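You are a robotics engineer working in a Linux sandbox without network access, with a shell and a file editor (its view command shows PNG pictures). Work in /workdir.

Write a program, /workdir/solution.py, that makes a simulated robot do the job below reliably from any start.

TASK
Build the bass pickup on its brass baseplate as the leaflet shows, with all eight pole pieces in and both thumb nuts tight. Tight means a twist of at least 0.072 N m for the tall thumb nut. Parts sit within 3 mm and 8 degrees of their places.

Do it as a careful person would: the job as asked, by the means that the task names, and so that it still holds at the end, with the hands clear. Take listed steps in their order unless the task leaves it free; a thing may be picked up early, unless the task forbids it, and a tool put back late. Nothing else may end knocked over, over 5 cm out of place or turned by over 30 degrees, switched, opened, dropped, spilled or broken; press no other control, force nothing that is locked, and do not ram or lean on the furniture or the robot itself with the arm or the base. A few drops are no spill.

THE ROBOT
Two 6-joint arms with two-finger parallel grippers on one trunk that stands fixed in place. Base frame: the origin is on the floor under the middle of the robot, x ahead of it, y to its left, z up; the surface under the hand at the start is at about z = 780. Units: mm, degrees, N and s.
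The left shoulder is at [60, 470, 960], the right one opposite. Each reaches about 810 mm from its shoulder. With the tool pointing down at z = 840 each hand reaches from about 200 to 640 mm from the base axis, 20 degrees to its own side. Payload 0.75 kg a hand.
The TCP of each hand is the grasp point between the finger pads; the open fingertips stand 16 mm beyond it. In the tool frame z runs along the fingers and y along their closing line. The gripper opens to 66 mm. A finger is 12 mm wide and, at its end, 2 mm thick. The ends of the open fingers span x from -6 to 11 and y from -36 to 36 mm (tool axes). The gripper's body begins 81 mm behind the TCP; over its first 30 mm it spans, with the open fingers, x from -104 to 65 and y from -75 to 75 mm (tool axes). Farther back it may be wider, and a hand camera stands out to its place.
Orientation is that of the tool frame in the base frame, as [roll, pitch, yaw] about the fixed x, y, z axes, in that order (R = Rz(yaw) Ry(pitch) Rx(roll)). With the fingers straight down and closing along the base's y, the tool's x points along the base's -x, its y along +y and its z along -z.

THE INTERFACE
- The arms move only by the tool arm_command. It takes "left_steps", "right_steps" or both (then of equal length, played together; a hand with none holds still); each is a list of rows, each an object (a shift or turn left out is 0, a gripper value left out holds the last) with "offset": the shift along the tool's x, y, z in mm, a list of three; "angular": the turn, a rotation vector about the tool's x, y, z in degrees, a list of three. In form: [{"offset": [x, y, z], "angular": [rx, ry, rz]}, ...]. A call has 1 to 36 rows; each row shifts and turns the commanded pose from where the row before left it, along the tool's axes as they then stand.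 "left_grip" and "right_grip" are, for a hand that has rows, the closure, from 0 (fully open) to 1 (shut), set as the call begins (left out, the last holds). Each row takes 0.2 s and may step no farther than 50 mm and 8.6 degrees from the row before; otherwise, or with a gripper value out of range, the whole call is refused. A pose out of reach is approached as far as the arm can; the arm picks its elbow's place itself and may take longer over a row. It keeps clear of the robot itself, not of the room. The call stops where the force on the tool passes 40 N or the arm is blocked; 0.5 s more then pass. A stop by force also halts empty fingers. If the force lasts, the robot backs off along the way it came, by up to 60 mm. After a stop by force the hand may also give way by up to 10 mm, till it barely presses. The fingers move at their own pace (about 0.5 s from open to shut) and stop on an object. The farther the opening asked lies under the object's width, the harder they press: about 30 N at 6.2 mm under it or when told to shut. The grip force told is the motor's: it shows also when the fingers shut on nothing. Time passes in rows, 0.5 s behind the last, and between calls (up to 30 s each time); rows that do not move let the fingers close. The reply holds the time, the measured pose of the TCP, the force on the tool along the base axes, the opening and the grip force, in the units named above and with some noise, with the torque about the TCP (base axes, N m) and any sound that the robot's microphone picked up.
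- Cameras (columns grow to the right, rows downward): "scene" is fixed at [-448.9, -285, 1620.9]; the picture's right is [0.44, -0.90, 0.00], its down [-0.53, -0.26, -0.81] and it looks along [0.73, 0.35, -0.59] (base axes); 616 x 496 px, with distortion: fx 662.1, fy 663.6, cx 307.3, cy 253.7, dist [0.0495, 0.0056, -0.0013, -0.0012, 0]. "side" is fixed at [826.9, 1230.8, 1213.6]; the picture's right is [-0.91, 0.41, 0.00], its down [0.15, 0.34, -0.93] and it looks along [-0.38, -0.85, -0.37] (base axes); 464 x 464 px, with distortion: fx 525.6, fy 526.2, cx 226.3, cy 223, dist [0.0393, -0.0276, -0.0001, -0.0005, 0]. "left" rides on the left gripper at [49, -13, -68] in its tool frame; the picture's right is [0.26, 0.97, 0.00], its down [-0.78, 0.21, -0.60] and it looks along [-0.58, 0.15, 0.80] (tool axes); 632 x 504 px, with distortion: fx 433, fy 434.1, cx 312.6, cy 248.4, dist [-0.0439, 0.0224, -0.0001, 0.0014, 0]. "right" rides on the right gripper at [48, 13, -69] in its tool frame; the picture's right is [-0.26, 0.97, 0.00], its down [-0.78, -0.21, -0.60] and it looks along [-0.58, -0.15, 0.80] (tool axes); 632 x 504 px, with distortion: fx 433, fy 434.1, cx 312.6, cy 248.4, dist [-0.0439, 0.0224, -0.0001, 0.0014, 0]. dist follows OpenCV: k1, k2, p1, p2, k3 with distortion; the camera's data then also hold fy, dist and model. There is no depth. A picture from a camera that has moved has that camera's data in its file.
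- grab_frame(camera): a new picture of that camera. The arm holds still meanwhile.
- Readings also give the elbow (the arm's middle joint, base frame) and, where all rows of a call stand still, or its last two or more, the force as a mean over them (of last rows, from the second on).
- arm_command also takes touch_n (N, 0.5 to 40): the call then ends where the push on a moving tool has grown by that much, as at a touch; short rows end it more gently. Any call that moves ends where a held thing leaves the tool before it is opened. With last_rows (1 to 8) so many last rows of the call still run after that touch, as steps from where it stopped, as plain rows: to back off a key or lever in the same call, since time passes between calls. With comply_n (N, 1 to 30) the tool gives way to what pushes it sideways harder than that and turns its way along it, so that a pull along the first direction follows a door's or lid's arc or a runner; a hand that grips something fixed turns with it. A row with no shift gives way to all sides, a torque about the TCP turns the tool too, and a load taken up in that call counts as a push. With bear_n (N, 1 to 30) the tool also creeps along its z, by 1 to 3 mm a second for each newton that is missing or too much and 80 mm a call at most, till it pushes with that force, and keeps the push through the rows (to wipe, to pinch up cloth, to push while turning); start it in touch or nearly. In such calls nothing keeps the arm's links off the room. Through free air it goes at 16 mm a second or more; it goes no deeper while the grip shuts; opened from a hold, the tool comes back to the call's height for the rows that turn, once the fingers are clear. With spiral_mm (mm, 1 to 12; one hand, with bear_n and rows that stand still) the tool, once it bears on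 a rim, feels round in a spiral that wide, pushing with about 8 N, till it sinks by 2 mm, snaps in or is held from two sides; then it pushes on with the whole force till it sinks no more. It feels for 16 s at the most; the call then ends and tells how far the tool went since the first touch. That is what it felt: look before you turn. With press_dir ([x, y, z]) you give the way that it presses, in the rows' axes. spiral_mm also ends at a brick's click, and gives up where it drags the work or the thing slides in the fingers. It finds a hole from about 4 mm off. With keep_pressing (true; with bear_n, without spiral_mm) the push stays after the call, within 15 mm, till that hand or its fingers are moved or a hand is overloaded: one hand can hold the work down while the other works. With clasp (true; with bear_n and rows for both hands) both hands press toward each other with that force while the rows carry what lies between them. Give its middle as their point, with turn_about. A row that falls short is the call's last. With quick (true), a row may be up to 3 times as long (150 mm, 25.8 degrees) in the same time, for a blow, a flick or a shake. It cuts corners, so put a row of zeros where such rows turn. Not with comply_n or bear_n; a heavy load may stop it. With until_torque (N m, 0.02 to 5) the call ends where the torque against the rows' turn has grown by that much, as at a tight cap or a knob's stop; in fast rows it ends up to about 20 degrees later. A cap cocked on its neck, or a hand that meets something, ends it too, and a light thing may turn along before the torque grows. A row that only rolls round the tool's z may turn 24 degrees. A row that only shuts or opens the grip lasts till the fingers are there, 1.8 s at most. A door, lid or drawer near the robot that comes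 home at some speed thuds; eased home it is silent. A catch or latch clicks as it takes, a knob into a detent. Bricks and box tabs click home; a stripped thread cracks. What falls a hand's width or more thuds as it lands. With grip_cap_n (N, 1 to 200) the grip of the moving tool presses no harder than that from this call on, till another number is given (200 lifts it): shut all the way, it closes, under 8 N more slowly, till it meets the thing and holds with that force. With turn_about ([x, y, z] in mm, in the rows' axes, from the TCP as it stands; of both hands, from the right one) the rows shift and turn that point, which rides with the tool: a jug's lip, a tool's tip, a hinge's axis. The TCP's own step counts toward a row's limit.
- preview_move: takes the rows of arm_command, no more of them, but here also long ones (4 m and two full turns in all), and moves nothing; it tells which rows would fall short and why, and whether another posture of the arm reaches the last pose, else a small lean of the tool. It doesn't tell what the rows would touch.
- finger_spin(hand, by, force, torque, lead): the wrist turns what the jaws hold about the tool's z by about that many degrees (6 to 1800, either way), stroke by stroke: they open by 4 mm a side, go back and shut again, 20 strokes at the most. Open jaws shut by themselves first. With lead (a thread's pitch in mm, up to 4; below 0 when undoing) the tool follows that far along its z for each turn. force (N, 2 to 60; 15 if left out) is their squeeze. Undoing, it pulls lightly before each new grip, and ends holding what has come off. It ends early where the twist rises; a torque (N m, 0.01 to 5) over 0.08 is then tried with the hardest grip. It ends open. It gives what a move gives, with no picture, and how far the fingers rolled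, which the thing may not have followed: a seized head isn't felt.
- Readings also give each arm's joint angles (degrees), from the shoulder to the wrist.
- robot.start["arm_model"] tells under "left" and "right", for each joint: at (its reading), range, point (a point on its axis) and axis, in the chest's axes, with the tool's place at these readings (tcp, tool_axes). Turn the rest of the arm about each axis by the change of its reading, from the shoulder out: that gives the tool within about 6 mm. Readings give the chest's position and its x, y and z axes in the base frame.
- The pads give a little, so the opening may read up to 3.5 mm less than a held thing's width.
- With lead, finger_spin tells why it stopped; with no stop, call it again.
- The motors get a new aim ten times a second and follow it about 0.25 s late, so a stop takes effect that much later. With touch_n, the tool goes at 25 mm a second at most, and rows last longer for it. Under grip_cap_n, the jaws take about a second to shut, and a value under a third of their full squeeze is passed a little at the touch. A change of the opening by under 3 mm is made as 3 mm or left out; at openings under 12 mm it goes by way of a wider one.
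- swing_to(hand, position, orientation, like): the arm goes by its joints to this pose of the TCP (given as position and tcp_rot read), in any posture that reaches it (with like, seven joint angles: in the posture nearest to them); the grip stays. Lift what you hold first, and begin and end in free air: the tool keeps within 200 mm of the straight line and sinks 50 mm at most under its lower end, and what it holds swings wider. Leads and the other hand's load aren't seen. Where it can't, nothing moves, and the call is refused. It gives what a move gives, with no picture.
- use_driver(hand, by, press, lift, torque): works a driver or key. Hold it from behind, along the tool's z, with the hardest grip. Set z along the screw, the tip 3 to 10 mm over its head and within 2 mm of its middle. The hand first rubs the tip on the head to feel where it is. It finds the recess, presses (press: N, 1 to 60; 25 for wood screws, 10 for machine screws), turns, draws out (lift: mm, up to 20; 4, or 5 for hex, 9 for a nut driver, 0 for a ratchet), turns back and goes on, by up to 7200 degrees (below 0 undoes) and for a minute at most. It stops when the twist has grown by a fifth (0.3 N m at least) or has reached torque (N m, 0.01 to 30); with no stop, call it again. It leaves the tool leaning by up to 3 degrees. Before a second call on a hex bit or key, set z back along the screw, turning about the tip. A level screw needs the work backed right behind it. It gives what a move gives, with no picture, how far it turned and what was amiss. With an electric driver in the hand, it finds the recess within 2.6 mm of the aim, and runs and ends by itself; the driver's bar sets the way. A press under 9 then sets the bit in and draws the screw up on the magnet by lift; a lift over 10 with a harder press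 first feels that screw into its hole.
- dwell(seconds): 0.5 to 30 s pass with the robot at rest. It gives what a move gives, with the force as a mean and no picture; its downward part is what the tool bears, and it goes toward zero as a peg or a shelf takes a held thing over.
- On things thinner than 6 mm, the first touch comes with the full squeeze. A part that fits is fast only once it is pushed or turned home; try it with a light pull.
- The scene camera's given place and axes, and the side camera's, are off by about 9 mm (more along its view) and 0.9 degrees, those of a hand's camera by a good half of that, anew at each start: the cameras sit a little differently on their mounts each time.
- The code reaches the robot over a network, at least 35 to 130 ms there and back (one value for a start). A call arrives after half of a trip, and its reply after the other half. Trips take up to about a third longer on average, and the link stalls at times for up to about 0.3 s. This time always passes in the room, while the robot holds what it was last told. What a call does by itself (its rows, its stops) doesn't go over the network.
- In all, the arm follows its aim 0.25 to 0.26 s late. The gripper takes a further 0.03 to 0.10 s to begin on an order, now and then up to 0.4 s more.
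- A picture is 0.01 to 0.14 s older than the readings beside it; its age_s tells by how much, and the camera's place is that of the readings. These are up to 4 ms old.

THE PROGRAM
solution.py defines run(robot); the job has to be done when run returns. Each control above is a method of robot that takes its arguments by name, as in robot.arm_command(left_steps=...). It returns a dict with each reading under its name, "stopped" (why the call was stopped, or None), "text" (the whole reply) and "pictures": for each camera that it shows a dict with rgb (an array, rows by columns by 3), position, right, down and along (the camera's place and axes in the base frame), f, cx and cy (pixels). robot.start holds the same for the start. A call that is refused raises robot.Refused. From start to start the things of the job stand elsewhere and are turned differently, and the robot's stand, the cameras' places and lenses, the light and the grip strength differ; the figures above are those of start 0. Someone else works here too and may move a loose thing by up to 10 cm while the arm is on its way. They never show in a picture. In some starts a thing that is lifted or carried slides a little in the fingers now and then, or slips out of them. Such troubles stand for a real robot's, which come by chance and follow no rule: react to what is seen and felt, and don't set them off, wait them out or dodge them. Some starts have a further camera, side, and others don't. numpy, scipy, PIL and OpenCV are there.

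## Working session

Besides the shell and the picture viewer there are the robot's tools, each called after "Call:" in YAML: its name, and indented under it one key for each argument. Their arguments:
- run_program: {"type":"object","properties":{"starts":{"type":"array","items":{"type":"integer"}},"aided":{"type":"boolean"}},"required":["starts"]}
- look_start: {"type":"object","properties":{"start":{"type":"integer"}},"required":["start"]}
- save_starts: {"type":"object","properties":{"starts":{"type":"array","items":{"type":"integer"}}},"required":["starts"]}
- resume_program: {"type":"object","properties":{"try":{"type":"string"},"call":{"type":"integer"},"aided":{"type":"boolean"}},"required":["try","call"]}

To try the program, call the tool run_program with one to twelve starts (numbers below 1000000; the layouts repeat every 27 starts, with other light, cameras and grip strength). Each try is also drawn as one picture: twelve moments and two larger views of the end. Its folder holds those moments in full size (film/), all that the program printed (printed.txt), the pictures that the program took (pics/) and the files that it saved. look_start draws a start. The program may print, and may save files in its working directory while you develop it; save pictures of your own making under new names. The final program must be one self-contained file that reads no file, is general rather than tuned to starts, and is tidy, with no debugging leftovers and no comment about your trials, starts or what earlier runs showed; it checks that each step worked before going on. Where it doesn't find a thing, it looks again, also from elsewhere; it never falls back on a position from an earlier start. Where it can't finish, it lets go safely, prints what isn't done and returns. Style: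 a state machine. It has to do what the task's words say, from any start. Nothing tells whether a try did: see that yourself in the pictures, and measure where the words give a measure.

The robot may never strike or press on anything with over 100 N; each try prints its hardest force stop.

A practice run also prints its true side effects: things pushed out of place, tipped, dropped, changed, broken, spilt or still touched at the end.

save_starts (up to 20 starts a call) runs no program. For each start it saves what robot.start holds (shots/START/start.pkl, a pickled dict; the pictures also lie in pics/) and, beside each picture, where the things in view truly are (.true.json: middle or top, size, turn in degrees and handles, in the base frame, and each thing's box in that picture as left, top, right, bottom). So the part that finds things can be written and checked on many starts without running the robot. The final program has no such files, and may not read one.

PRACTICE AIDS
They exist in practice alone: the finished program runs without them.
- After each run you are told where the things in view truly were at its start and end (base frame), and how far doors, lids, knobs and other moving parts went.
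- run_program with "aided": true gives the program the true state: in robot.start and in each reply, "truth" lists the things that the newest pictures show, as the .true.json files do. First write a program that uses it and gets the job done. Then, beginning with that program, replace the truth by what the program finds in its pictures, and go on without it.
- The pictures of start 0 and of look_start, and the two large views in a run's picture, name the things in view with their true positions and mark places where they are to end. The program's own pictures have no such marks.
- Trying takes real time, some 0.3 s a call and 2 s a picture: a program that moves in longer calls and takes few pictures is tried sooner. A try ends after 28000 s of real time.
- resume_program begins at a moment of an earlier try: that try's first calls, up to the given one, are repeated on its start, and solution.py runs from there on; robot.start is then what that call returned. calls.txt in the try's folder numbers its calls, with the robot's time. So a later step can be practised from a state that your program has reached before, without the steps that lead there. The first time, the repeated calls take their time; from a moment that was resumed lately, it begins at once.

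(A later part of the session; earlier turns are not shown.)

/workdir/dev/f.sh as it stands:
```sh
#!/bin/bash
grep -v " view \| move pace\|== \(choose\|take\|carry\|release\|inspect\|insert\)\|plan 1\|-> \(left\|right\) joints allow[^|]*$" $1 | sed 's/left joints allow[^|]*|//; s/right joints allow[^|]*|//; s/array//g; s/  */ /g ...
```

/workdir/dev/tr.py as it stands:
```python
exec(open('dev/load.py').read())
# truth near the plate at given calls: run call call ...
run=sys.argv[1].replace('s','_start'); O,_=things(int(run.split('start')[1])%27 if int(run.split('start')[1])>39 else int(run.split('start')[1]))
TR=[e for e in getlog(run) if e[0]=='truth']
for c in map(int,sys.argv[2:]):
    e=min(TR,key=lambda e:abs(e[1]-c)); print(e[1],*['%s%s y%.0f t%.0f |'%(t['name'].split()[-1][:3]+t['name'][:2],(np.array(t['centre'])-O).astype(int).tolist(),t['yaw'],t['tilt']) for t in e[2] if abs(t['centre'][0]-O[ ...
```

```bash
cd /workdir && dev/f.sh runs/022_start75/log.txt 200 | awk -F'[][]' '$2>=383 && $2<=416' | grep -v route | head -50; python dev/tr.py 022s75 396 400 405 407 411
```

```text
[383] 525s seen pole piece [ -93.09 -280.4 784.89] [-0.05 0.42 -0.03] 3 deg 0.76/78
[387] 530s home [-0.42 0.46 0.12] [-0.45 -0.47 -0.08] lead [0.17 0.07 0.06] off 0.60
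[391] 533s take [-0.63 1.27 -1.24 -0.4 -0.28 -0.25] F[-10.6 -7.8 13.1] gap 20.0 g 0.1
[394] 536s held pole piece [-0.04 -0.37 -0.49 0.25 -0.02 -0.29] 0.86/42 F[ 0.5 0.9 -6. ] gap 8.1 g 27.6
[394] 536s put seat 6 [ 11.5 9.5 802. ] up [0. 0. 1.] lean 50 open 21.1 drop 3.1
[396] 543s held pole piece [-0.54 0.3 0.14 -0.1 -0.01 0.06] 0.74/42 F[-9.4 -8.4 1.3] gap 8.1 g 27.9
[396] 543s hole [ 0.88 -0.48] 0.84/37
[400] 547s home [0.84 0.23 0. ] [-0.03 -0.17 -0.4 ] lead [-0.22 0.09 0. ] off 0.87
[404] 552s home [-0.04 -0.03 -0.56] [-0.02 -0.08 0.04] lead [-0.22 0.09 0. ] off 0.05
[405] 552s down 14.3 [ -0.63 -0.88 -14.28 -0.37 -0.03 0.16] F[-1.3 -2.6 5.9] gap 8.1 g 28.2
[407] 561s  {'bear_n': 6, 'spiral_mm': 2.5, 'press_dir': [0.766, -0.005, 0.643]} -> the right tool went since the first touch: [1.5, -8.0, -7.5] | stopped in row 2 (right hand): it sank and bears agai
[408] 561s held pole piece slid [-5.15 -0.08 1.94 -0.14 5.67 0.2 ] 0.69/16 F[2.2 0.8 0.7] gap 8.1 g 27.8
[408] 561s felt 8.7 [-1.46 1.14 -8.65 4.99 0.88 0.39] F[2.2 0.8 0.7] gap 8.1 g 27.8
[411] 564s seated pole piece 6 [ 1.14 0.06 0.05 0.05 0.42 -0. ] 0.50/46 first 0.50 truth (([ 9., 1., 820.]), -150.0, 63)
[416] 576s seated pole piece 6 [ 0.79 -0.29 -0.14 -0.08 -0.02 -0. ] 0.41/96 first 0.41 truth (([ 9., 1., 820.]), -150.0, 63)
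[416] 576s PRINT a pole piece is not where it should be
[416] 576s == search
396 magba[-10, 0, 798] y-90 t0 | coipi[13, -1, 808] y-90 t0 | magba[13, 0, 798] y-90 t0 | coipi[-11, 0, 808] y-90 t0 | piepo[-11, -29, 812] y100 t0 | piepo[-11, 9, 812] y-8 t0 | piepo[13, -29, 812] y34 t0 | piepo[-11, -10, 812] y45 t0 | piepo[12, 28, 812] y160 t0 | piepo[-11, 28, 812] y-115 t0 | piepo[10, 9, 856] y-125 t5 | baspi[1, -1, 800] y-90 t0 |
396 magba[-10, 0, 798] y-90 t0 | coipi[13, -1, 808] y-90 t0 | magba[13, 0, 798] y-90 t0 | coipi[-11, 0, 808] y-90 t0 | piepo[-11, -29, 812] y100 t0 | piepo[-11, 9, 812] y-8 t0 | piepo[13, -29, 812] y34 t0 | piepo[-11, -10, 812] y45 t0 | piepo[12, 28, 812] y160 t0 | piepo[-11, 28, 812] y-115 t0 | piepo[10, 9, 856] y-125 t5 | baspi[1, -1, 800] y-90 t0 |
408 magba[-10, 0, 798] y-90 t0 | coipi[13, 0, 808] y-90 t1 | magba[13, 0, 798] y-90 t1 | coipi[-11, 0, 808] y-90 t0 | piepo[-11, -29, 812] y100 t0 | piepo[-11, 9, 812] y-8 t0 | piepo[13, -29, 812] y34 t1 | piepo[-11, -9, 812] y45 t0 | piepo[13, 28, 812] y160 t1 | piepo[-11, 28, 812] y-115 t0 | piepo[14, 6, 820] y-135 t44 | baspi[1, 0, 800] y-90 t0 |
408 magba[-10, 0, 798] y-90 t0 | coipi[13, 0, 808] y-90 t1 | magba[13, 0, 798] y-90 t1 | coipi[-11, 0, 808] y-90 t0 | piepo[-11, -29, 812] y100 t0 | piepo[-11, 9, 812] y-8 t0 | piepo[13, -29, 812] y34 t1 | piepo[-11, -9, 812] y45 t0 | piepo[13, 28, 812] y160 t1 | piepo[-11, 28, 812] y-115 t0 | piepo[14, 6, 820] y-135 t44 | baspi[1, 0, 800] y-90 t0 |
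411 magba[-10, 0, 798] y-90 t0 | coipi[13, 0, 808] y-90 t0 | magba[13, 0, 798] y-90 t0 | coipi[-11, 0, 808] y-90 t0 | piepo[-11, -29, 812] y100 t0 | piepo[-11, 9, 812] y-8 t0 | piepo[13, -29, 812] y34 t0 | piepo[-11, -9, 812] y45 t0 | piepo[13, 28, 812] y160 t0 | piepo[-11, 28, 812] y-115 t0 | piepo[14, 6, 820] y-150 t63 | baspi[1, 0, 800] y-90 t0 |
```

```bash
cd /workdir && for r in runs/02[12]_start*; do echo "== $r"; grep -h "felt" $r/log.txt | awk '{print $1,$4}' | tr '\n' ' '; echo; done; grep -h "spiral_mm" runs/02[12]_start*/log.txt | sed 's/.*-> //' | cut -c1-150 | sed 's/[0-9.-]\+/N/g' | sort | uniq -c | sort -rn | head
```

```text
== runs/021_start10

== runs/021_start22
[327] 2.2 [571] 0.4 
== runs/021_start3
[55] 0.0 [235] 2.6 [689] 1.7 
== runs/021_start7
[93] 1.4 [494] 1.3 
== runs/022_start54
[104] 0.8 
== runs/022_start58
[84] 0.4 
== runs/022_start68
[320] 2.1 
== runs/022_start69

== runs/022_start70
[91] 0.4 [387] 5.7 [509] 1.7 
== runs/022_start75
[408] 8.7 [452] 8.4 [508] 8.7 
== runs/022_start77
[93] 1.1 [131] 0.5 [166] 1.4 [230] 3.7 [434] 3.0 
== runs/022_start79

      5 left joints allow a turn about the tool's z of: [N, N] | the left tool went since the first touch: [N, N, N]
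      3 right joints allow a turn about the tool's z of: [N, N] | the right tool went since the first touch: [N, N, N] | head pan, tilt: [N
      3 left joints allow a turn about the tool's z of: [N, N] | the left tool went since the first touch: [N, N, N] | head pan, tilt: [N,
      2 left joints allow a turn about the tool's z of: [N, N] | the left tool went since the first touch: [N, N, N] | stopped in row N (left
      1 right joints allow a turn about the tool's z of: [N, N] | the right tool went since the first touch: [N, N, N] | stops so far: N, th
      1 right joints allow a turn about the tool's z of: [N, N] | the right tool went since the first touch: [N, N, N] | stopped in row N (rig
      1 right joints allow a turn about the tool's z of: [N, N] | the right tool went since the first touch: [N, N, N] | stopped in row N (ri
      1 right joints allow a turn about the tool's z of: [N, N] | the right tool went since the first touch: [N, N, N] | stopped in row N (r
      1 right joints allow a turn about the tool's z of: [N, N] | the right tool went since the first touch: [N, N, N] | head pan, tilt: [N,
      1 left joints allow a turn about the tool's z of: [N, N] | the left tool went since the first touch: [N, N, N] | stops so far: N, the h
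```

```bash
cd /workdir && dev/f.sh runs/022_start75/log.txt 200 | awk -F'[][]' '$2>=427 && $2<=535' | grep -v "route\|home" | head -70; grep -h "spiral_mm" runs/02[012]_start*/log.txt | sed 's/\] .*press_dir.: /] /; s/->.*first touch//' | cut -c1-130
```

```text
[427] 603s seated pole piece 6 [ 1.29 0.72 -0.08 -0.33 0.41 -0. ] 0.48/192 first 0.48 truth (([ 9., 1., 820.]), -150.0, 63)
[427] 603s stock {}
[427] 603s == approach pole piece [ 14.15 7.21 819.77] left seat 5 lean 45 open 9.5/21.5 cpu 115
[430] 619s seen pole piece [ 14.15 7.21 819.77] [ 0.01 -2.47 0.01] 1 deg 0.58/78
[438] 627s take [-0.41 -0.13 -1.09 0.26 0.01 -0.06] F[-6.1 5. 3.7] gap 21.2 g 0.3
[441] 630s held pole piece [ 0.11 0.13 -0.44 -0.03 0.06 0.02] 0.42/38 F[ 1.1 -3. -6. ] gap 8.1 g 27.9
[441] 630s put seat 5 [ 11.5 -9.5 802. ] up [0. 0. 1.] lean 45 open 21.1 drop 3.8
[443] 637s held pole piece [-0.24 0.1 0. -0.1 0.07 0.09] 0.47/38 F[-8.9 5.6 2. ] gap 8.1 g 27.6
[443] 637s hole [ 1.09 -2. ] 0.83/84
[448] 642s down 12.5 [ -0.03 0.81 -12.47 0.17 -0.08 -0.51] F[-2.8 1. 4.8] gap 8.1 g 28.3
[449] 643s down 11.8 [ 0.16 1.53 -11.83 0.57 -0.24 -0.5 ] F[-4.2 2.7 8.1] gap 8.1 g 28.4
[451] 661s  {'bear_n': 6, 'spiral_mm': 2.5, 'press_dir': [0.712, 0.004, 0.702]} -> the left tool went since the first touch: [0.7, -0.7, -2.0]
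[452] 661s held pole piece slid [-3.94 -0.14 3.09 0.06 2.8 -0.04] 0.82/11 F[-1. 2.2 8.1] gap 7.8 g 28.1
[452] 661s felt 8.4 [ 2.14 7.44 -8.35 -2.08 0.3 0.47] F[-1. 2.2 8.1] gap 7.8 g 28.1
[455] 665s seated pole piece 5 [-0.13 -0.18 -0.05 -0.36 0.25 -0. ] 0.73/48 first 0.73 truth (([ 8., -15., 812.]), -74.0, 180)
[455] 665s plan 2 13.3
[455] 665s == approach pole piece [ 34.43 197.95 796.8 ] left seat None lean 10 open 9.5/21.5 cpu 125
[458] 677s seen pole piece [ 34.43 197.95 796.8 ] [ 1.37 -1.47 0.01] 2 deg 0.55/78
[466] 684s take [-0.21 -1.27 -0.02 -0.38 -0.1 -0.26] F[-2.1 1. 6.4] gap 20.9 g 0.0
[469] 687s held pole piece slid [-8. 1.24 2.25 0.2 -2.41 0.17] 0.59/79 F[ 1.1 -1.4 -5.4] gap 15.6 g 28.1
[469] 687s put seat None [-52.57 76.69 796.79] up [0. 1. 0.] lean 3 open 28.6 drop 0.0
[471] 691s held pole piece [ 0.13 0.39 -0.27 -0.09 0.02 0.22] 0.57/79 F[-5.8 7.6 0. ] gap 15.6 g 28.0
[471] 691s == set_down
[476] 697s down 0.7 [ 0.55 0.27 -0.76 -0.18 -0.07 -0.02] F[-0.5 1.4 2.2] gap 15.6 g 28.0
[477] 698s down -0.1 [ 0.46 0.49 0.08 -0.13 -0.02 -0.06] F[0. 0.1 3. ] gap 15.6 g 27.8
[480] 701s seen pole piece [-60. 70. 796.79] [4.04 5.05 0. ] 2 deg 0.60/77
[480] 701s == approach pole piece [-55.96 75.05 796.79] left seat 6 lean 45 open 9.5/21.5 cpu 129
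[482] 705s seen pole piece [-55.96 75.05 796.79] [ 0.76 0.62 -0.01] 1 deg 0.60/78
[490] 713s take [-0.08 1. -0.79 -0.37 0.38 0.34] F[ 1. -5.9 4.5] gap 21.6 g 0.0
[493] 716s held pole piece slid [ 2.23 1.02 2.75 0.83 0.6 -0.6 ] 0.68/76 F[ 1.7 -1.5 -6.2] gap 15.9 g 27.9
[493] 716s put seat 6 [ 11.5 9.5 802. ] up [0. 0. 1.] lean 45 open 28.9 drop 0.0
[495] 721s held pole piece [-0.08 0.05 0.28 0.15 0.08 -0.14] 0.51/76 F[-2.6 2. 2.7] gap 15.9 g 28.0
[495] 721s hole [ 1.11 -1.68] 0.81/113
[504] 731s down 9.7 [ 0.11 0.71 -9.72 0.06 0.19 -0.29] F[ 0. -0.2 2.9] gap 15.9 g 28.6
[505] 732s down 9.3 [-0.67 1.83 -9.3 0.52 0.14 -0.49] F[-6.3 5.7 8.7] gap 15.9 g 28.1
[507] 750s  {'bear_n': 6, 'spiral_mm': 2.5, 'press_dir': [0.713, -0.024, 0.701]} -> the left tool went since the first touch: [-2.5, 1.3, -0.8]
[508] 750s held pole piece slid [-1.17 0.32 0.71 -0.25 3.87 0.3 ] 0.79/53 F[-3.7 3.7 9.4] gap 15.9 g 28.1
[508] 750s felt 8.7 [ 2.24 1.33 -8.67 -2.25 2.23 -0.15] F[-3.7 3.7 9.4] gap 15.9 g 28.1
[511] 754s seated pole piece 6 [ 0.28 0.07 8.5 -0.03 -0.35 -0. ] 0.45/56 first 0.30 truth (([ 7., 23., 812.]), 163.0, 0)
[516] 766s seated pole piece 6 [-0.71 0.05 0.16 0.01 0.05 0. ] 0.36/96 first 0.36 truth (([ 7., 23., 812.]), 163.0, 0)
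[516] 766s PRINT a pole piece is not where it should be
[516] 766s == search
[528] 799s seated pole piece 6 [-0.65 -0.57 0.12 0.58 0.04 -0. ] 0.46/222 first 0.46 truth (([ 7., 23., 812.]), 163.0, 0)
[528] 799s stock {}
[528] 799s == approach cover [ 40.09 -185.05 804.72] right seat 0 lean 24 open 52.0/64.0 cpu 140
[530] 807s seen cover [ 40.09 -185.05 804.72] [-0.01 0.41 -0.08] 0 deg 0.84/200
[326] [0.349, 0.008, 0.937]} : [-0.3, 2.5, -0.2] | stops so far: 1, the hardest at 40 N
[570] [0.27, 0.008, 0.963]} : [-0.6, 0.0, -12.7] | stops so far: 1, the hardest at 40 N | stopped in row 2 (right hand): it sank a
[54] [0.412, -0.0, 0.911]} : [-1.5, -2.4, -3.1] | head pan, tilt: [-5.3, 58.8]
[234] [0.342, 0.005, 0.94]} : [1.2, 0.9, -0.3] | head pan, tilt: [-5.3, 58.8]
[688] [-0.609, -0.011, 0.793]} : [-1.2, -0.3, -0.5] | head pan, tilt: [-5.3, 58.8]
[92] [0.007, -0.005, 1.0]} : [0.5, -0.3, -6.5] | stopped in row 2 (left hand): it sank and bears again, or is held from two sides;
[493] [0.833, 0.003, 0.554]} : [-1.4, -1.3, -4.1] | stopped in row 2 (right hand): it sank and bears again, or is held from two si
[103] [-0.048, -0.007, 0.999]} : [-0.6, 0.2, -2.1] | head pan, tilt: [10.5, 52.0]
[83] [-0.009, 0.016, 1.0]} : [-0.7, 1.1, -2.3]
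[319] [-0.007, 0.001, 1.0]} : [0.0, -0.4, -0.1] | head pan, tilt: [21.1, 49.0]
[90] [0.001, 0.02, 1.0]} : [1.0, -0.5, -3.0] | head pan, tilt: [-5.5, 46.4]
[386] [0.765, 0.002, 0.645]} : [0.1, 0.4, -6.7] | head pan, tilt: [-5.5, 46.4] | stopped in row 2 (right hand): it sank and bears 
[508] [0.839, -0.007, 0.544]} : [-0.2, -4.4, -4.7] | head pan, tilt: [-5.5, 46.4]
[407] [0.766, -0.005, 0.643]} : [1.5, -8.0, -7.5] | stopped in row 2 (right hand): it sank and bears again, or is held from two si
[451] [0.712, 0.004, 0.702]} : [0.7, -0.7, -2.0]
[507] [0.713, -0.024, 0.701]} : [-2.5, 1.3, -0.8]
[92] [-0.414, 0.021, 0.91]} : [-3.5, 2.4, -2.7]
[130] [-0.529, 0.025, 0.848]} : [-1.9, 1.1, -3.0]
[165] [-0.425, -0.014, 0.905]} : [-2.8, 2.9, -7.3] | stopped in row 2 (left hand): it sank and bears again, or is held from two si
[229] [0.289, 0.022, 0.957]} : [-0.4, -1.4, -3.8] | stopped in row 2 (right hand): it sank and bears again, or is held from two si
[433] [0.354, -0.002, 0.935]} : [-1.3, 0.3, -9.2] | stopped in row 2 (left hand): it sank and bears again, or is held from two sid
```

```bash
cd /workdir && dev/f.sh runs/022_start77/log.txt 190 | awk -F'[][]' '$2>=505 && $2<=640' | grep -v "route\|home" | grep -v "seated pole piece . .* 0.[6-9]./" | head -70; python dev/tr.py 022s77 540 | cut -c1-600 | head -1
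```

```text
[510] 802s take [-1.21 0.77 -1.92 -0.22 0.59 0.31] F[-5.3 9.4 5.6] gap 21.1 g 0.0
[513] 805s held pole piece [ 0.5 0.27 -0.71 0.08 -0.01 -0.08] 0.75/40 F[ 1.4 -0.9 -4.7] gap 7.9 g 32.9
[513] 805s put seat 6 [ 11.5 9.5 802. ] up [0. 0. 1.] lean 39 open 20.9 drop 4.6
[515] 812s held pole piece [-0.15 -0.02 0.05 -0.06 -0.13 0.04] 0.72/40 F[-2.9 2.7 1.7] gap 7.9 g 33.0
[515] 812s hole [-0.28 -0.4 ] 0.77/104
[520] 817s down 9.3 [ 0.19 -0.08 -9.29 -0.1 -0.1 0.15] F[ 2. -1.2 3.9] gap 7.9 g 32.6
[521] 818s down 6.7 [ 0.25 -0.27 -6.7 -0.1 -0.09 0.03] F[ 1.2 -1.1 2.3] gap 7.9 g 33.3
[522] 819s down 6.2 [ 0.17 -0.11 -6.17 -0.01 -0.07 0.03] F[0.1 0. 4.1] gap 7.9 g 33.2
[523] 819s down 5.9 [-0.03 0.38 -5.93 0.13 -0.08 -0.13] F[-2. 1.4 6.3] gap 7.9 g 32.8
[524] 820s down 5.8 [-0.2 0.64 -5.77 0.21 -0.04 -0.15] F[-3.4 3.7 7.4] gap 7.9 g 32.7
[528] 824s == approach cover [ 33.05 -258.04 804.8 ] right seat 0 lean 16 open 52.0/64.0 cpu 128
[531] 835s seen cover [ 33.05 -258.04 804.8 ] [ 0.09 -0.02 -0.11] 0 deg 0.93/208
[539] 843s take [-1.23 -0.3 -0.53 0.01 0.09 0.09] F[-5.2 -2.3 2.7] gap 63.7 g 0.1
[542] 847s held cover [ 0.08 -0.17 -0.13 0.34 -0.18 -0.12] 0.70/207 F[ 0.1 -0.3 -4.9] gap 50.8 g 33.2
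[542] 847s put seat 0 [ 0. 0. 795.] up [0. 0. 1.] lean 16 open 63.8 drop 0.0
[544] 851s held cover [-0.05 0.02 -0.04 -0.25 0.15 0.02] 0.80/207 F[-13.4 -12.4 -1.1] gap 50.8 g 32.6
[561] 870s down 17.9 [ 0.29 -1.16 -17.93 -0.75 0.08 0.36] F[ 6.4 5.5 14. ] gap 50.8 g 32.6
[564] 873s held cover [ 0.08 0.06 -0.24 -0.42 0.61 0.04] 0.78/207 F[ 2.6 1.6 -6. ] gap 50.8 g 33.5
[568] 878s PRINT setback in insert: something is in the way of the right hand
[568] 878s == recover
[570] 879s held cover slid [ 4.72 0.11 1.42 -0.13 1.46 0.34] 0.72/199 F[ 4. 3.4 -4.9] gap 50.8 g 32.6
[570] 879s put seat None [-75. 25. 792.] up [0. 0. 1.] lean 18 open 63.8 drop 0.0
[572] 883s held cover [ 0.06 0.04 -0.07 -0.08 -0.11 -0.06] 0.74/199 F[-1.3 -0.9 1.9] gap 50.8 g 32.6
[572] 883s == set_down
[577] 889s down 2.8 [-0.08 0.25 -2.83 0.1 0.2 -0. ] F[1.8 1.3 2.7] gap 50.8 g 32.6
[578] 889s down 0.7 [ 0.09 0.12 -0.69 0.07 0.18 -0.01] F[1.7 1.7 2.1] gap 50.8 g 33.1
[581] 892s seen cover [-75. 25. 803.75] [ 0.65 -0.31 0.26] 0 deg 0.83/204
[581] 892s == audit
[588] 913s PRINT a pole piece is not where it should be
[588] 913s == search
[600] 945s stock {}
[600] 945s == approach cover [-74.47 25.01 804.64] right seat 0 lean 24 open 52.0/64.0 cpu 140
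[602] 950s seen cover [-74.47 25.01 804.64] [ 0.06 -0.69 -0.09] 0 deg 0.94/248
[610] 958s take [-0.32 -0.35 -0.01 0.21 0.02 -0.25] F[-6.3 -7.3 2.8] gap 64.0 g 0.0
[613] 961s held cover [-0.43 -0.11 -0.86 0.41 -0.02 0.26] 0.86/246 F[ 1.1 0.9 -4.9] gap 50.8 g 32.8
[613] 961s put seat 0 [ 0. 0. 795.] up [0. 0. 1.] lean 24 open 63.8 drop 0.0
[615] 964s held cover [ 0.01 0.01 -0.03 -0.04 0.01 0. ] 0.87/246 F[-10.7 -8.9 -0.6] gap 50.8 g 32.9
[632] 983s down 9.7 [-0.1 -0.01 -9.7 -0.01 0.11 -0.04] F[ 0.3 -0.1 1.7] gap 50.8 g 32.1
[633] 984s down 4.6 [ 0.41 0.18 -4.65 -0.04 0.12 0.03] F[2.5 1.2 3.2] gap 50.8 g 32.8
[634] 984s down 1.3 [ 0.04 -0.23 -1.27 -0.12 0.15 0.01] F[1.1 0.9 3.5] gap 50.8 g 32.4
[635] 985s down 1.1 [ 0.01 -0.46 -1.11 -0.24 0.18 -0.03] F[1.9 0.9 3.1] gap 50.8 g 32.6
[636] 986s down 0.7 [ 0.1 -0.67 -0.72 -0.32 0.17 0.07] F[4.9 1.9 6.8] gap 50.8 g 32.7
[640] 991s seated cover 0 [-0.26 0.08 0.44 0.09 -0.11 -0.04] 0.90/205 first 0.90 truth (([ 0., -5., 807.]), 90.0, 0)
[640] 991s == approach thumb nut [ 32.17 -129.51 801.2 ] right seat 0 lean 40 open 16.8/28.8 cpu 141
542 magba[-11, 1, 798] y90 t0 | coipi[11, 0, 808] y90 t0 | magba[12, 0, 798] y90 t0 | coipi[-12, 1, 808] y90 t0 | piepo[11, 9, 812] y-177 t180 | piepo[-12, -9, 812] y-27 t0 | piepo[12, -9, 812] y-34 t0 | piepo[-12, -28, 812] y-57 t0 | piepo[-12, 10, 812] y105 t0 | piepo[-12, 29, 812] y87 t0 | piepo[12, 28, 812] y-98 t0 | piepo[11, -29, 812] y-126 t0 |
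```

```bash
cd /workdir && dev/f.sh runs/022_start77/log.txt 190 | awk -F'[][]' '$2>=544 && $2<=632' | grep -v "route" | grep "home\|seated\|view" | head -60; cat dev/tr.py | head -20
```

```text
[548] 856s home [1. 1.1 2.37] [ 0.49 -0.27 -0.26] lead [-0.19 0.2 0. ] off 1.70
[552] 860s home [ 0.16 -1.07 -2.27] [-0.33 0.08 -0. ] lead [-0.19 0.2 0. ] off 1.08
[556] 865s home [ 0.89 -0.01 2. ] [ 0.06 0.12 -0.23] lead [-0.19 0.2 0. ] off 1.14
[560] 869s home [-0.31 -0.24 -2.34] [-0.39 -0.03 0.25] lead [-0.19 0.2 0. ] off 0.64
[568] 878s home [-2.07 -2.07 -6.74] [-1.69 1.1 -0.21] lead [-0.19 0.2 0. ] off 3.13
[576] 888s home [-0.17 0.07 0.43] [0.2 0.17 0.02] lead [-0.21 0.12 0. ] off 0.19
[588] 913s seated pole piece 7 [ 0.4 0.52 0.85 -0.32 -0.16 -0. ] 0.71/150 first 0.71 truth (([ 12., 24., 812.]), -98.0, 0)
[588] 913s seated pole piece 2 [-0.64 0.55 0.59 -0.51 0.22 0. ] 0.63/145 first 0.63 truth (([-11., 5., 812.]), 105.0, 0)
[588] 913s seated pole piece 0 [ 0.61 -0.24 0.76 -0.01 -0.4 0. ] 0.66/150 first 0.66 truth (([-11., -33., 812.]), -56.0, 0)
[588] 913s seated pole piece 6 [-0.03 0.49 0.32 -0.48 -0.05 -0. ] 0.61/144 first 0.61 truth (([ 12., 5., 812.]), -177.0, 180)
[588] 913s seated pole piece 3 [ 0.64 0.03 0.74 -0.11 -0.32 0. ] 0.65/150 first 0.65 truth (([-11., 24., 812.]), 87.0, 0)
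[600] 945s seated pole piece 3 [-0.11 0.27 0.46 -0.17 0.39 -0. ] 0.74/194 first 0.74 truth (([-11., 24., 812.]), 87.0, 0)
[606] 954s home [-0.44 -0.02 -0.27] [ 0.15 0.03 -0.13] lead [0.01 0.03 0.01] off 0.45
[619] 968s home [-0.44 0.16 1.29] [ 0.14 0.08 -0.27] lead [-0.18 0.17 0. ] off 0.76
[623] 973s home [0.93 0.25 2.2 ] [ 0.05 -0.34 0.14] lead [-0.18 0.17 0. ] off 1.12
[627] 977s home [ 0.53 -1.49 -2.34] [-0.83 -0.02 0.29] lead [-0.18 0.17 0. ] off 1.72
[631] 982s home [0.18 0.18 1.14] [0.04 0.05 0.02] lead [-0.18 0.17 0. ] off 0.27
exec(open('dev/load.py').read())
# truth near the plate at given calls: run call call ...
run=sys.argv[1].replace('s','_start'); O,_=things(int(run.split('start')[1])%27 if int(run.split('start')[1])>39 else int(run.split('start')[1]))
TR=[e for e in getlog(run) if e[0]=='truth']
for c in map(int,sys.argv[2:]):
    e=min(TR,key=lambda e:abs(e[1]-c)); print(e[1],*['%s%s y%.0f t%.0f |'%(t['name'].split()[-1][:3]+t['name'][:2],(np.array(t['centre'])-O).astype(int).tolist(),t['yaw'],t['tilt']) for t in e[2] if abs(t['centre'][0]-O[0])<45 and abs(t['centre'][1]-O[1])<85])
```

```bash
cd /workdir; grep -n "COVER_H\|def cover_shape" -A0 src/2_shapes.py; sed -n '/def cover_shape/,/^def /p' src/2_shapes.py; for r in runs/02[012]_start*; do echo "== $r $(awk '/== approach cover/{f=1} /== approach thumb/{f=0} f&&/\] [0-9]+s (down|felt|home)/{ if($3=="home") printf "h%s ", $NF; else printf "%s%s ", substr($3,1,1), $4}' $r/log.txt)"; done
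```

```text
11:MAGNET_H, COIL_H, POLE_H, COVER_H, EAR_H, NUT_H = 7.0, 13.0, 20.0, 23.5, 3.5, 22.0
--
196:def cover_shape():
--
198:    s.prism(rounded(-49.7, 49.7, -26, 26, 3), 0, COVER_H)
--
203:            s.hole(5.4, x, y, COVER_H, 1, ANY)
def cover_shape():
    s = Shape(3.0)
    s.prism(rounded(-49.7, 49.7, -26, 26, 3), 0, COVER_H)
    for x in (-59, 59):
        s.prism(rounded(x - 14, x + 14, -9, 9, 4), 0, EAR_H)
    for x in HOLES:
        for y in ROWS:
            s.hole(5.4, x, y, COVER_H, 1, ANY)
    for x in (-STUD_Y, STUD_Y):
        s.hole(2.7, x, 0, EAR_H, 1, ANY)
    return s


def nut_shape():
== runs/020_start7 
== runs/021_start10 h1.13 h1.88 d2.9 d1.7 h1.02 h2.11 h2.38 h1.46 h1.91 d10.9 d3.6 d2.6 d0.8 d0.8 d0.8 d0.7 
== runs/021_start22 h1.46 h3.70 h0.70 d13.5 f0.4 
== runs/021_start3 h0.59 h1.66 h0.91 h0.48 d10.4 d4.7 d2.0 d1.8 d1.8 d1.3 
== runs/021_start7 h0.56 h1.96 h2.05 h1.65 h2.12 d11.8 d6.9 d1.1 d0.2 
== runs/022_start54 h0.93 h0.55 d1.1 d0.8 d0.4 h1.05 h0.45 d10.7 d4.8 d1.4 d1.2 d1.0 d0.9 
== runs/022_start58 h0.73 h2.34 h0.76 h2.43 h2.44 d13.3 d7.3 d2.6 d1.1 d1.1 d1.0 d0.7 
== runs/022_start68 h1.95 h0.21 h0.86 h1.09 h1.46 h1.13 d11.3 d4.7 d0.5 
== runs/022_start69 h0.35 h0.80 h0.81 h0.45 d11.1 d5.6 d1.1 d0.9 d0.7 d0.5 
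== runs/022_start70 h0.35 h0.24 d10.1 d4.7 d1.0 d0.8 d0.7 
== runs/022_start75 h0.80 h2.28 h0.98 d1.5 d1.5 d1.0 d1.0 h0.43 h1.95 h2.19 d1.9 d1.4 
== runs/022_start77 h0.09 h1.70 h1.08 h1.14 h0.64 d17.9 h3.13 h0.19 d2.8 d0.7 h0.45 h0.76 h1.12 h1.72 h0.27 d9.7 d4.6 d1.3 d1.1 d0.7 
== runs/022_start79 h0.32 h0.55 d10.8 d5.6 d1.2 d0.9 d0.8 awk: fatal: cannot open file `runs/020_start7/log.txt' for reading: No such file or directory
```

```bash
cd /workdir && dev/f.sh runs/022_start68/log.txt 190 | awk -F'[][]' '$2>=32 && $2<=150' | grep -v "route" | head -70; python dev/tr.py 022s68 50 60 66 95 110 | cut -c1-300
```

```text
[35] 99s home [ 0.14 0.17 -0.17] [-0.04 0.31 0.03] lead [-0.1 -0.1 -0. ] off 0.22
[39] 102s take [-0.15 0.43 -1.17 -0.03 0.14 0.38] F[ 1. -0.5 4. ] gap 24.3 g 0.0
[42] 105s held magnet [ 0.05 0.11 0.31 0.16 -0.06 -0.29] 0.87/61 F[ 1.4 -0.9 -4.5] gap 10.9 g 24.8
[42] 105s put seat 0 [-11.5 0. 795. ] up [0. 0. 1.] lean 0 open 23.9 drop 0.0
[44] 108s held magnet [-0.03 0.01 0.08 -0.12 0.01 0.07] 0.92/61 F[-7.2 5.3 -0.3] gap 10.9 g 24.4
[48] 112s home [ 0.19 -0.8 0.87] [ 0. -0.13 0.19] lead [0.09 0.2 0. ] off 0.84
[52] 116s home [ 0.38 -0.76 1. ] [-0.14 0.02 0.16] lead [0.09 0.2 0. ] off 0.88
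[56] 120s home [-0.17 0.15 -0.06] [ 0.17 -0.15 -0. ] lead [0.09 0.2 0. ] off 0.23
[57] 121s down 11.0 [ 0.15 -0.18 -11.04 0.16 -0.18 0. ] F[ 0.6 -0.6 3.5] gap 10.9 g 25.0
[58] 122s down 4.6 [-0.28 -0.11 -4.56 0.08 -0.26 0.07] F[-0.1 -0.3 3.3] gap 10.9 g 25.1
[59] 123s down 1.4 [-0.69 -0.31 -1.36 0.19 -0.15 0.09] F[1. 0. 3.1] gap 10.9 g 25.1
[60] 124s down 0.2 [-0.42 -0.62 -0.24 0.22 -0.16 0.07] F[ 2.3 -1.2 8.6] gap 10.9 g 25.0
[66] 135s cant 0.80 0.86 0.82 2
[66] 135s seated magnet 0 [ 1.44 0.6 1.27 -0.19 -11.68 0.01] 0.86/248 first 0.80 truth (([ -6., 1., 798.]), -90.0, 0)
[66] 135s PRINT the magnet does not sit right
[66] 135s == approach magnet [-55.1 184.99 801.94] left seat 1 lean 0 open 12.0/24.0 cpu 38
[68] 142s seen magnet [-55.1 184.99 801.94] [ 0.03 0.25 -0.03] 0 deg 0.82/115
[72] 147s home [0.28 0.1 0.64] [0.24 0.08 0.07] lead [-0.11 -0.12 0. ] off 0.30
[76] 150s take [-0.81 1.06 0.62 0.38 0.04 0.29] F[ 1.8 -0.7 4.1] gap 24.3 g 0.1
[79] 153s held magnet slid [-0.94 0.36 1.32 -0.55 -2.79 0.05] 0.98/61 F[ 0.5 -0.5 -6.9] gap 11.0 g 24.8
[79] 153s put seat 1 [ 11.5 0. 795. ] up [0. 0. 1.] lean 2 open 19.0 drop 0.0
[81] 156s held magnet [ 0.07 -0.02 -0.07 -0.85 0.05 -0.01] 0.85/61 F[-8.4 6.6 -1. ] gap 11.0 g 25.7
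[85] 160s home [-0.29 -0.29 -0. ] [-0.08 -0.28 -0.05] lead [-0.17 -0.14 0. ] off 0.42
[86] 161s down 11.6 [ -0.87 0.26 -11.55 0.03 -0.2 -0.08] F[ 1.3 -0.2 3.1] gap 11.0 g 25.1
[87] 162s down 6.8 [ 0.13 -0.56 -6.83 0.04 -0.18 -0.06] F[0.8 0.1 3.9] gap 11.0 g 25.3
[88] 163s down 1.5 [ 0.5 0.42 -1.5 0.08 -0.27 -0.02] F[ 1.8 -0.7 2.6] gap 11.0 g 24.5
[89] 164s down 0.3 [ 0.45 0.62 -0.32 0.16 -0.16 0. ] F[ 1.4 -0.3 5.3] gap 11.0 g 24.8
[95] 176s cant 0.85 0.65 0.62 2
[95] 176s seated magnet 1 [-0.28 0.1 0.67 -0.27 -0.47 0.05] 0.85/307 first 0.85 truth (([ 16., 0., 798.]), -90.0, 0)
[95] 176s PRINT no magnet is within reach
[95] 176s == search
[124] 222s cant 0.94 0.80 0.75 14
[124] 222s seated magnet 0 [-0.3 0.55 0.72 0.23 0.24 -0.11] 0.94/734 first 0.94 truth (([ -6., 1., 798.]), -90.0, 0)
[124] 222s stock {}
[124] 222s == approach coil [-71.03 73.97 799.7 ] left seat 0 lean 16 open 22.0/34.0 cpu 72
[127] 259s seen coil [-71.03 73.97 799.7 ] [-0.13 -1.13 -0.07] 0 deg 0.99/157
[131] 263s home [ 0.65 -0.06 0.46] [ 0.09 -0.06 0.01] lead [-0.03 0.01 -0. ] off 0.70
[135] 266s take [-0.13 -0.69 1.01 0.04 -0.23 0.08] F[-0.9 0.1 3.3] gap 33.9 g 0.0
[138] 269s held coil [-0.62 0.13 0.25 -0.23 -0.46 0.01] 0.93/156 F[ 1.8 -1.2 -6.2] gap 21.0 g 24.8
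[138] 269s put seat 0 [-11.5 0. 802. ] up [0. 0. 1.] lean 15 open 34.0 drop 0.0
[140] 275s held coil [-0.06 0.02 0.05 -0.08 0.02 -0.01] 0.90/157 F[-5.2 2.5 2. ] gap 21.0 g 25.1
[144] 279s home [-0.32 -1.64 -0.45] [ 0.04 0. -0.16] lead [0.04 0.2 0. ] off 1.69
[148] 284s home [ 0.93 -0.29 -0.19] [-0.15 -0.19 -0.05] lead [0.04 0.2 0. ] off 1.00
44 magba[-12, 1, 841] y-90 t0 | baspi[0, 0, 800] y-90 t0 |
64 magba[-11, 1, 798] y-90 t0 | baspi[0, 0, 800] y-90 t0 |
66 magba[-11, 1, 798] y-90 t0 | baspi[0, 0, 800] y-90 t0 |
95 magba[-11, 1, 798] y-90 t0 | magba[11, 0, 798] y-90 t0 | baspi[0, 0, 800] y-90 t0 |
109 magba[-11, 1, 798] y-90 t0 | magba[11, 0, 798] y-90 t0 |
```

```bash
cd /workdir && grep -h " cant " runs/0[12]*_start*/log.txt | awk '{m=($5>$6?$5:$6)-$4; if (m>-0.03) print $0, m}' | head -20; dev/f.sh runs/022_start54/log.txt 190 | awk -F'[][]' '$2>=125 && $2<=185' | grep -v "route" | head -40; python dev/tr.py 022s54 140 145 | cut -c1-300
```

```text
[77] 174s cant 0.81 0.85 0.72 2 0.04
[68] 145s cant 0.89 0.92 0.80 2 0.03
[58] 128s cant 0.88 0.89 0.81 2 0.01
[66] 135s cant 0.80 0.86 0.82 2 0.06
[95] 177s cant 0.80 0.81 0.72 2 0.01
[125] 236s held coil [-0.05 0.27 -0.83 -1.14 -0.72 -0.1 ] 0.79/169 F[ 0.5 -0.2 -7. ] gap 21.0 g 24.2
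[125] 236s put seat 0 [-11.5 0. 802. ] up [0. 0. 1.] lean 17 open 34.0 drop 0.0
[127] 239s held coil [ 0.01 0. 0.12 -0.33 -0.38 -0.1 ] 0.78/138 F[-6.1 7. 0.2] gap 21.0 g 23.9
[131] 244s home [ 0.82 -0.51 1. ] [-0.53 -0.27 0.08] lead [0.11 0.19 0. ] off 1.02
[135] 249s home [-0.33 0.28 0.62] [-0.17 0.13 -0.07] lead [0.11 0.19 0. ] off 0.47
[136] 250s down 6.0 [-0.2 -0.3 -5.98 0.01 0.36 -0.12] F[ 1. -1.3 8.1] gap 21.3 g 24.3
[137] 251s down 3.6 [-0.31 -0.46 -3.59 -0.06 0.28 -0.13] F[-0.9 1.8 10. ] gap 21.0 g 23.9
[141] 254s seated coil 0 [ 0.54 -0.45 3.97 -6.57 -0.68 0.6 ] 0.99/163 first 0.68 truth (([ -1., 0., 812.]), -89.0, 5)
[145] 262s cant 0.88 0.47 0.37 2
[145] 262s seated coil 0 [ 0.48 -0.06 4.69 -5.23 -0.66 0.63] 0.88/506 first 0.58 truth (([ -1., 0., 812.]), -89.0, 5)
[145] 262s PRINT the coil does not sit right
[145] 262s == approach coil [-11.1 0.53 813.16] left seat 0 lean 5 open 22.0/34.0 cpu 47
[147] 267s seen coil [-11.1 0.53 813.16] [ 0.05 -0.01 -0.02] 0 deg 0.94/258
[151] 272s home [ 0.32 0.58 -0.34] [ 0.01 -0.05 -0.22] lead [-0.16 -0.01 -0. ] off 0.68
[155] 275s take [-0.31 -0.71 0.32 -0.12 -0.12 -0.38] F[-0.1 -1.3 3.3] gap 33.9 g 0.1
[158] 278s held coil [ 0.54 0.04 -0.47 -0.56 0.46 -0.22] 0.81/209 F[ 0.1 -0.1 -6.9] gap 21.0 g 24.2
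[158] 278s put seat 0 [-11.5 0. 802. ] up [0. 0. 1.] lean 1 open 34.0 drop 0.0
[160] 281s held coil [ 0.07 -0.02 -0.1 -0.05 0.06 -0.02] 0.79/209 F[-6.2 5.8 0. ] gap 21.0 g 24.1
[164] 286s home [ 0.37 -0.2 0.33] [-0.19 -0.05 -0.1 ] lead [0.07 0.18 0. ] off 0.48
[165] 287s down 4.0 [ 0.06 -0.09 -3.96 -0.2 -0.09 -0.04] F[ 1.5 -1.2 3.7] gap 21.0 g 24.4
[166] 287s down 1.9 [-0.02 -0.03 -1.89 -0.22 -0.1 0.05] F[-1. 0.7 5.8] gap 21.0 g 23.8
[167] 288s down 1.8 [-0.1 0.09 -1.79 -0.17 -0.03 0.16] F[-2.5 2. 10.2] gap 21.0 g 23.6
[168] 289s down 1.7 [-0.39 0.16 -1.65 -0.1 0.03 0.19] F[-0.6 -0.4 15.3] gap 21.0 g 24.1
[172] 293s seated coil 0 [ 0.16 -0.99 0.69 -0.44 -0.35 -0.2 ] 0.93/221 first 0.93 truth (([ -2., -1., 808.]), -90.0, 0)
[172] 293s == approach coil [ 20.14 244.55 798.71] left seat 1 lean 8 open 22.0/34.0 cpu 49
[174] 297s seen coil [ 20.14 244.55 798.71] [ 0.2 -0.31 0.01] 0 deg 0.96/210
[178] 301s home [-0.18 0.13 -0.01] [-0.03 0.1 -0.26] lead [ 0.03 0.18 -0. ] off 0.22
[182] 305s take [-0.26 -0.3 -0.76 -0.11 -0.02 -0.19] F[ 1.9 -0.5 2.7] gap 33.9 g 0.0
[185] 308s held coil [ 0.03 0.06 -1.34 -0.91 -0.55 -0.05] 0.85/156 F[ 0.4 -0.2 -5.6] gap 21.0 g 24.5
[185] 308s put seat 1 [ 11.5 0. 802. ] up [0. 0. 1.] lean 9 open 34.0 drop 3.0
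141 magba[-13, 0, 798] y-90 t0 | magba[10, 0, 798] y-90 t0 | coipi[-11, 0, 812] y-89 t5 | baspi[-1, 0, 800] y-90 t0 |
145 magba[-13, 0, 798] y-90 t0 | magba[10, 0, 798] y-90 t0 | coipi[-11, 0, 812] y-89 t5 | baspi[-1, 0, 800] y-90 t0 |
```

```bash
cd /workdir && for r in runs/02[12]_start*; do echo "$r aligns $(grep -c '== align' $r/log.txt) $(tail -1 $r/printed.txt)"; done; dev/f.sh runs/022_start70/log.txt 190 | awk -F'[][]' '$2>=370 && $2<=425' | grep -v "route\|home" | head -30;  python dev/tr.py 022s70 387 390 394 | cut -c1-600
```

```text
runs/021_start10 aligns 16 calls 1049 t 1440 cpu 160 wall 2714
runs/021_start22 aligns 9 calls 970 t 1422 cpu 152 wall 2712
runs/021_start3 aligns 16 calls 1072 t 1538 cpu 191 wall 3058
runs/021_start7 aligns 4 calls 751 t 1130 cpu 195 wall 2321
runs/022_start54 aligns 4 calls 818 t 1248 cpu 179 wall 2842
runs/022_start58 aligns 4 calls 712 t 1087 cpu 155 wall 2536
runs/022_start68 aligns 4 calls 792 t 1199 cpu 193 wall 2682
runs/022_start69 aligns 4 calls 710 t 1083 cpu 155 wall 2335
runs/022_start70 aligns 4 calls 756 t 1201 cpu 169 wall 2677
runs/022_start75 aligns 0 calls 674 t 1065 cpu 188 wall 2212
runs/022_start77 aligns 6 calls 983 t 1530 cpu 158 wall 3455
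runs/022_start79 aligns 6 calls 751 t 1080 cpu 144 wall 2380
[370] 591s take [-1.08 0.28 -0.46 -0.23 0.15 -0.12] F[-4. -4.9 8.5] gap 21.8 g 1.0
[373] 594s held pole piece [-0.39 -0.15 -0.34 0.04 -0.02 -0.03] 0.89/35 F[-0.7 0.9 -6.7] gap 8.0 g 32.8
[373] 594s put seat 2 [-11.5 9.5 802. ] up [0. 0. 1.] lean 50 open 21.0 drop 5.4
[375] 601s held pole piece [-0.43 0.22 0.11 -0.11 -0.08 0.13] 0.79/34 F[-6.8 -7.2 2.3] gap 8.0 g 32.5
[375] 601s hole [ 0.84 -0.11] 0.93/102
[384] 611s down 13.1 [ -0.83 0.55 -13.11 -0.19 -0.09 0.11] F[-0.8 -3.6 6.3] gap 8.0 g 33.0
[386] 615s  {'bear_n': 6, 'spiral_mm': 2.5, 'press_dir': [0.765, 0.002, 0.645]} -> the right tool went since the first touch: [0.1, 0.4, -6.7] | head pan, tilt: [-5.5, 46.4] | stopped in row
[387] 615s held pole piece [ 0.19 -0.02 0.1 0. -0.1 -0. ] 0.56/9 F[-1.3 1. -0.6] gap 8.0 g 33.3
[387] 615s felt 5.7 [-1.23 -0.27 -5.65 -0.19 -0.72 0.34] F[-1.3 1. -0.6] gap 8.0 g 33.3
[390] 618s seated pole piece 2 [-0.41 0.23 0.17 0.15 0.07 -0. ] 0.82/44 first 0.82 truth (([-16., 10., 812.]), 7.0, 0)
[390] 618s == approach pole piece [103.48 92.2 784.92] left seat None makeshift lean 25 open 9.5/21.5 cpu 139
[394] 633s seen pole piece [103.48 92.2 784.92] NONE
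[394] 633s PRINT a pole piece is not where it should be
[394] 633s == search
[403] 652s stock {}
[403] 652s == approach pole piece [110.48 52.38 784.94] left seat None makeshift lean 25 open 9.5/21.5 cpu 148
[406] 669s seen pole piece [110.48 52.38 784.94] [1.1 0.12 0.01] 4 deg 0.88/80
[414] 677s take [-0.25 0.19 -0.17 0.07 0.13 -0.08] F[-7.1 6.5 2. ] gap 21.4 g 0.0
[417] 680s held pole piece [ 0.17 -0.02 -0.4 -0.06 -0.26 -0.13] 0.64/28 F[-0.3 -0.2 -5.7] gap 8.0 g 32.8
[417] 680s put seat None [-57.42 -8.48 796.79] up [0. 1. 0.] lean 25 open 21.0 drop 0.0
[419] 686s held pole piece [ 0.01 0.06 -0.01 -0.05 -0.08 -0.11] 0.79/28 F[ 0.9 -1.5 2.8] gap 8.0 g 32.2
[419] 686s == set_down
[424] 692s down 2.2 [ 0.66 0.57 -2.22 -0.08 -0.07 -0.13] F[ 1.3 -0.5 3. ] gap 8.0 g 32.4
[425] 693s down 0.4 [ 1.26 0.36 -0.4 -0.14 -0.17 -0.1 ] F[0.4 0.8 4.7] gap 8.0 g 33.5
387 magba[-11, -1, 798] y-90 t0 | coipi[-10, 0, 809] y-90 t1 | magba[13, -1, 798] y-90 t0 | coipi[13, 0, 808] y-90 t0 | piepo[12, 29, 812] y133 t0 | piepo[-10, -10, 812] y-76 t0 | piepo[-10, -29, 812] y-105 t0 | piepo[-10, 28, 812] y127 t0 | piepo[13, -10, 812] y-9 t0 | piepo[13, -28, 812] y139 t0 | piepo[-10, 10, 817] y4 t3 | baspi[1, 0, 800] y-90 t0 |
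390 magba[-11, -1, 798] y-90 t0 | coipi[-10, 0, 808] y-90 t0 | magba[13, -1, 798] y-90 t0 | coipi[13, 0, 808] y-90 t0 | piepo[12, 29, 812] y133 t0 | piepo[-10, -10, 812] y-76 t0 | piepo[-10, -29, 812] y-105 t0 | piepo[-10, 28, 812] y127 t0 | piepo[13, -10, 812] y-9 t0 | piepo[13, -28, 812] y139 t0 | piepo[-11, 10, 812] y7 t0 | baspi[1, 0, 800] y-90 t0 |
394 magba[-11, -1, 798] y-90 t0 | coipi[-10, 0, 808] y-90 t0 | magba[13, -1, 798] y-90 t0 | coipi[13, 0, 808] y-90 t0 | piepo[12, 29, 812] y133 t0 | piepo[-10, -10, 812] y-76 t0 | piepo[-10, -29, 812] y-105 t0 | piepo[-10, 28, 812] y127 t0 | piepo[13, -10, 812] y-9 t0 | piepo[13, -28, 812] y139 t0 | piepo[-11, 10, 812] y7 t0 | baspi[1, 0, 800] y-90 t0 |
```

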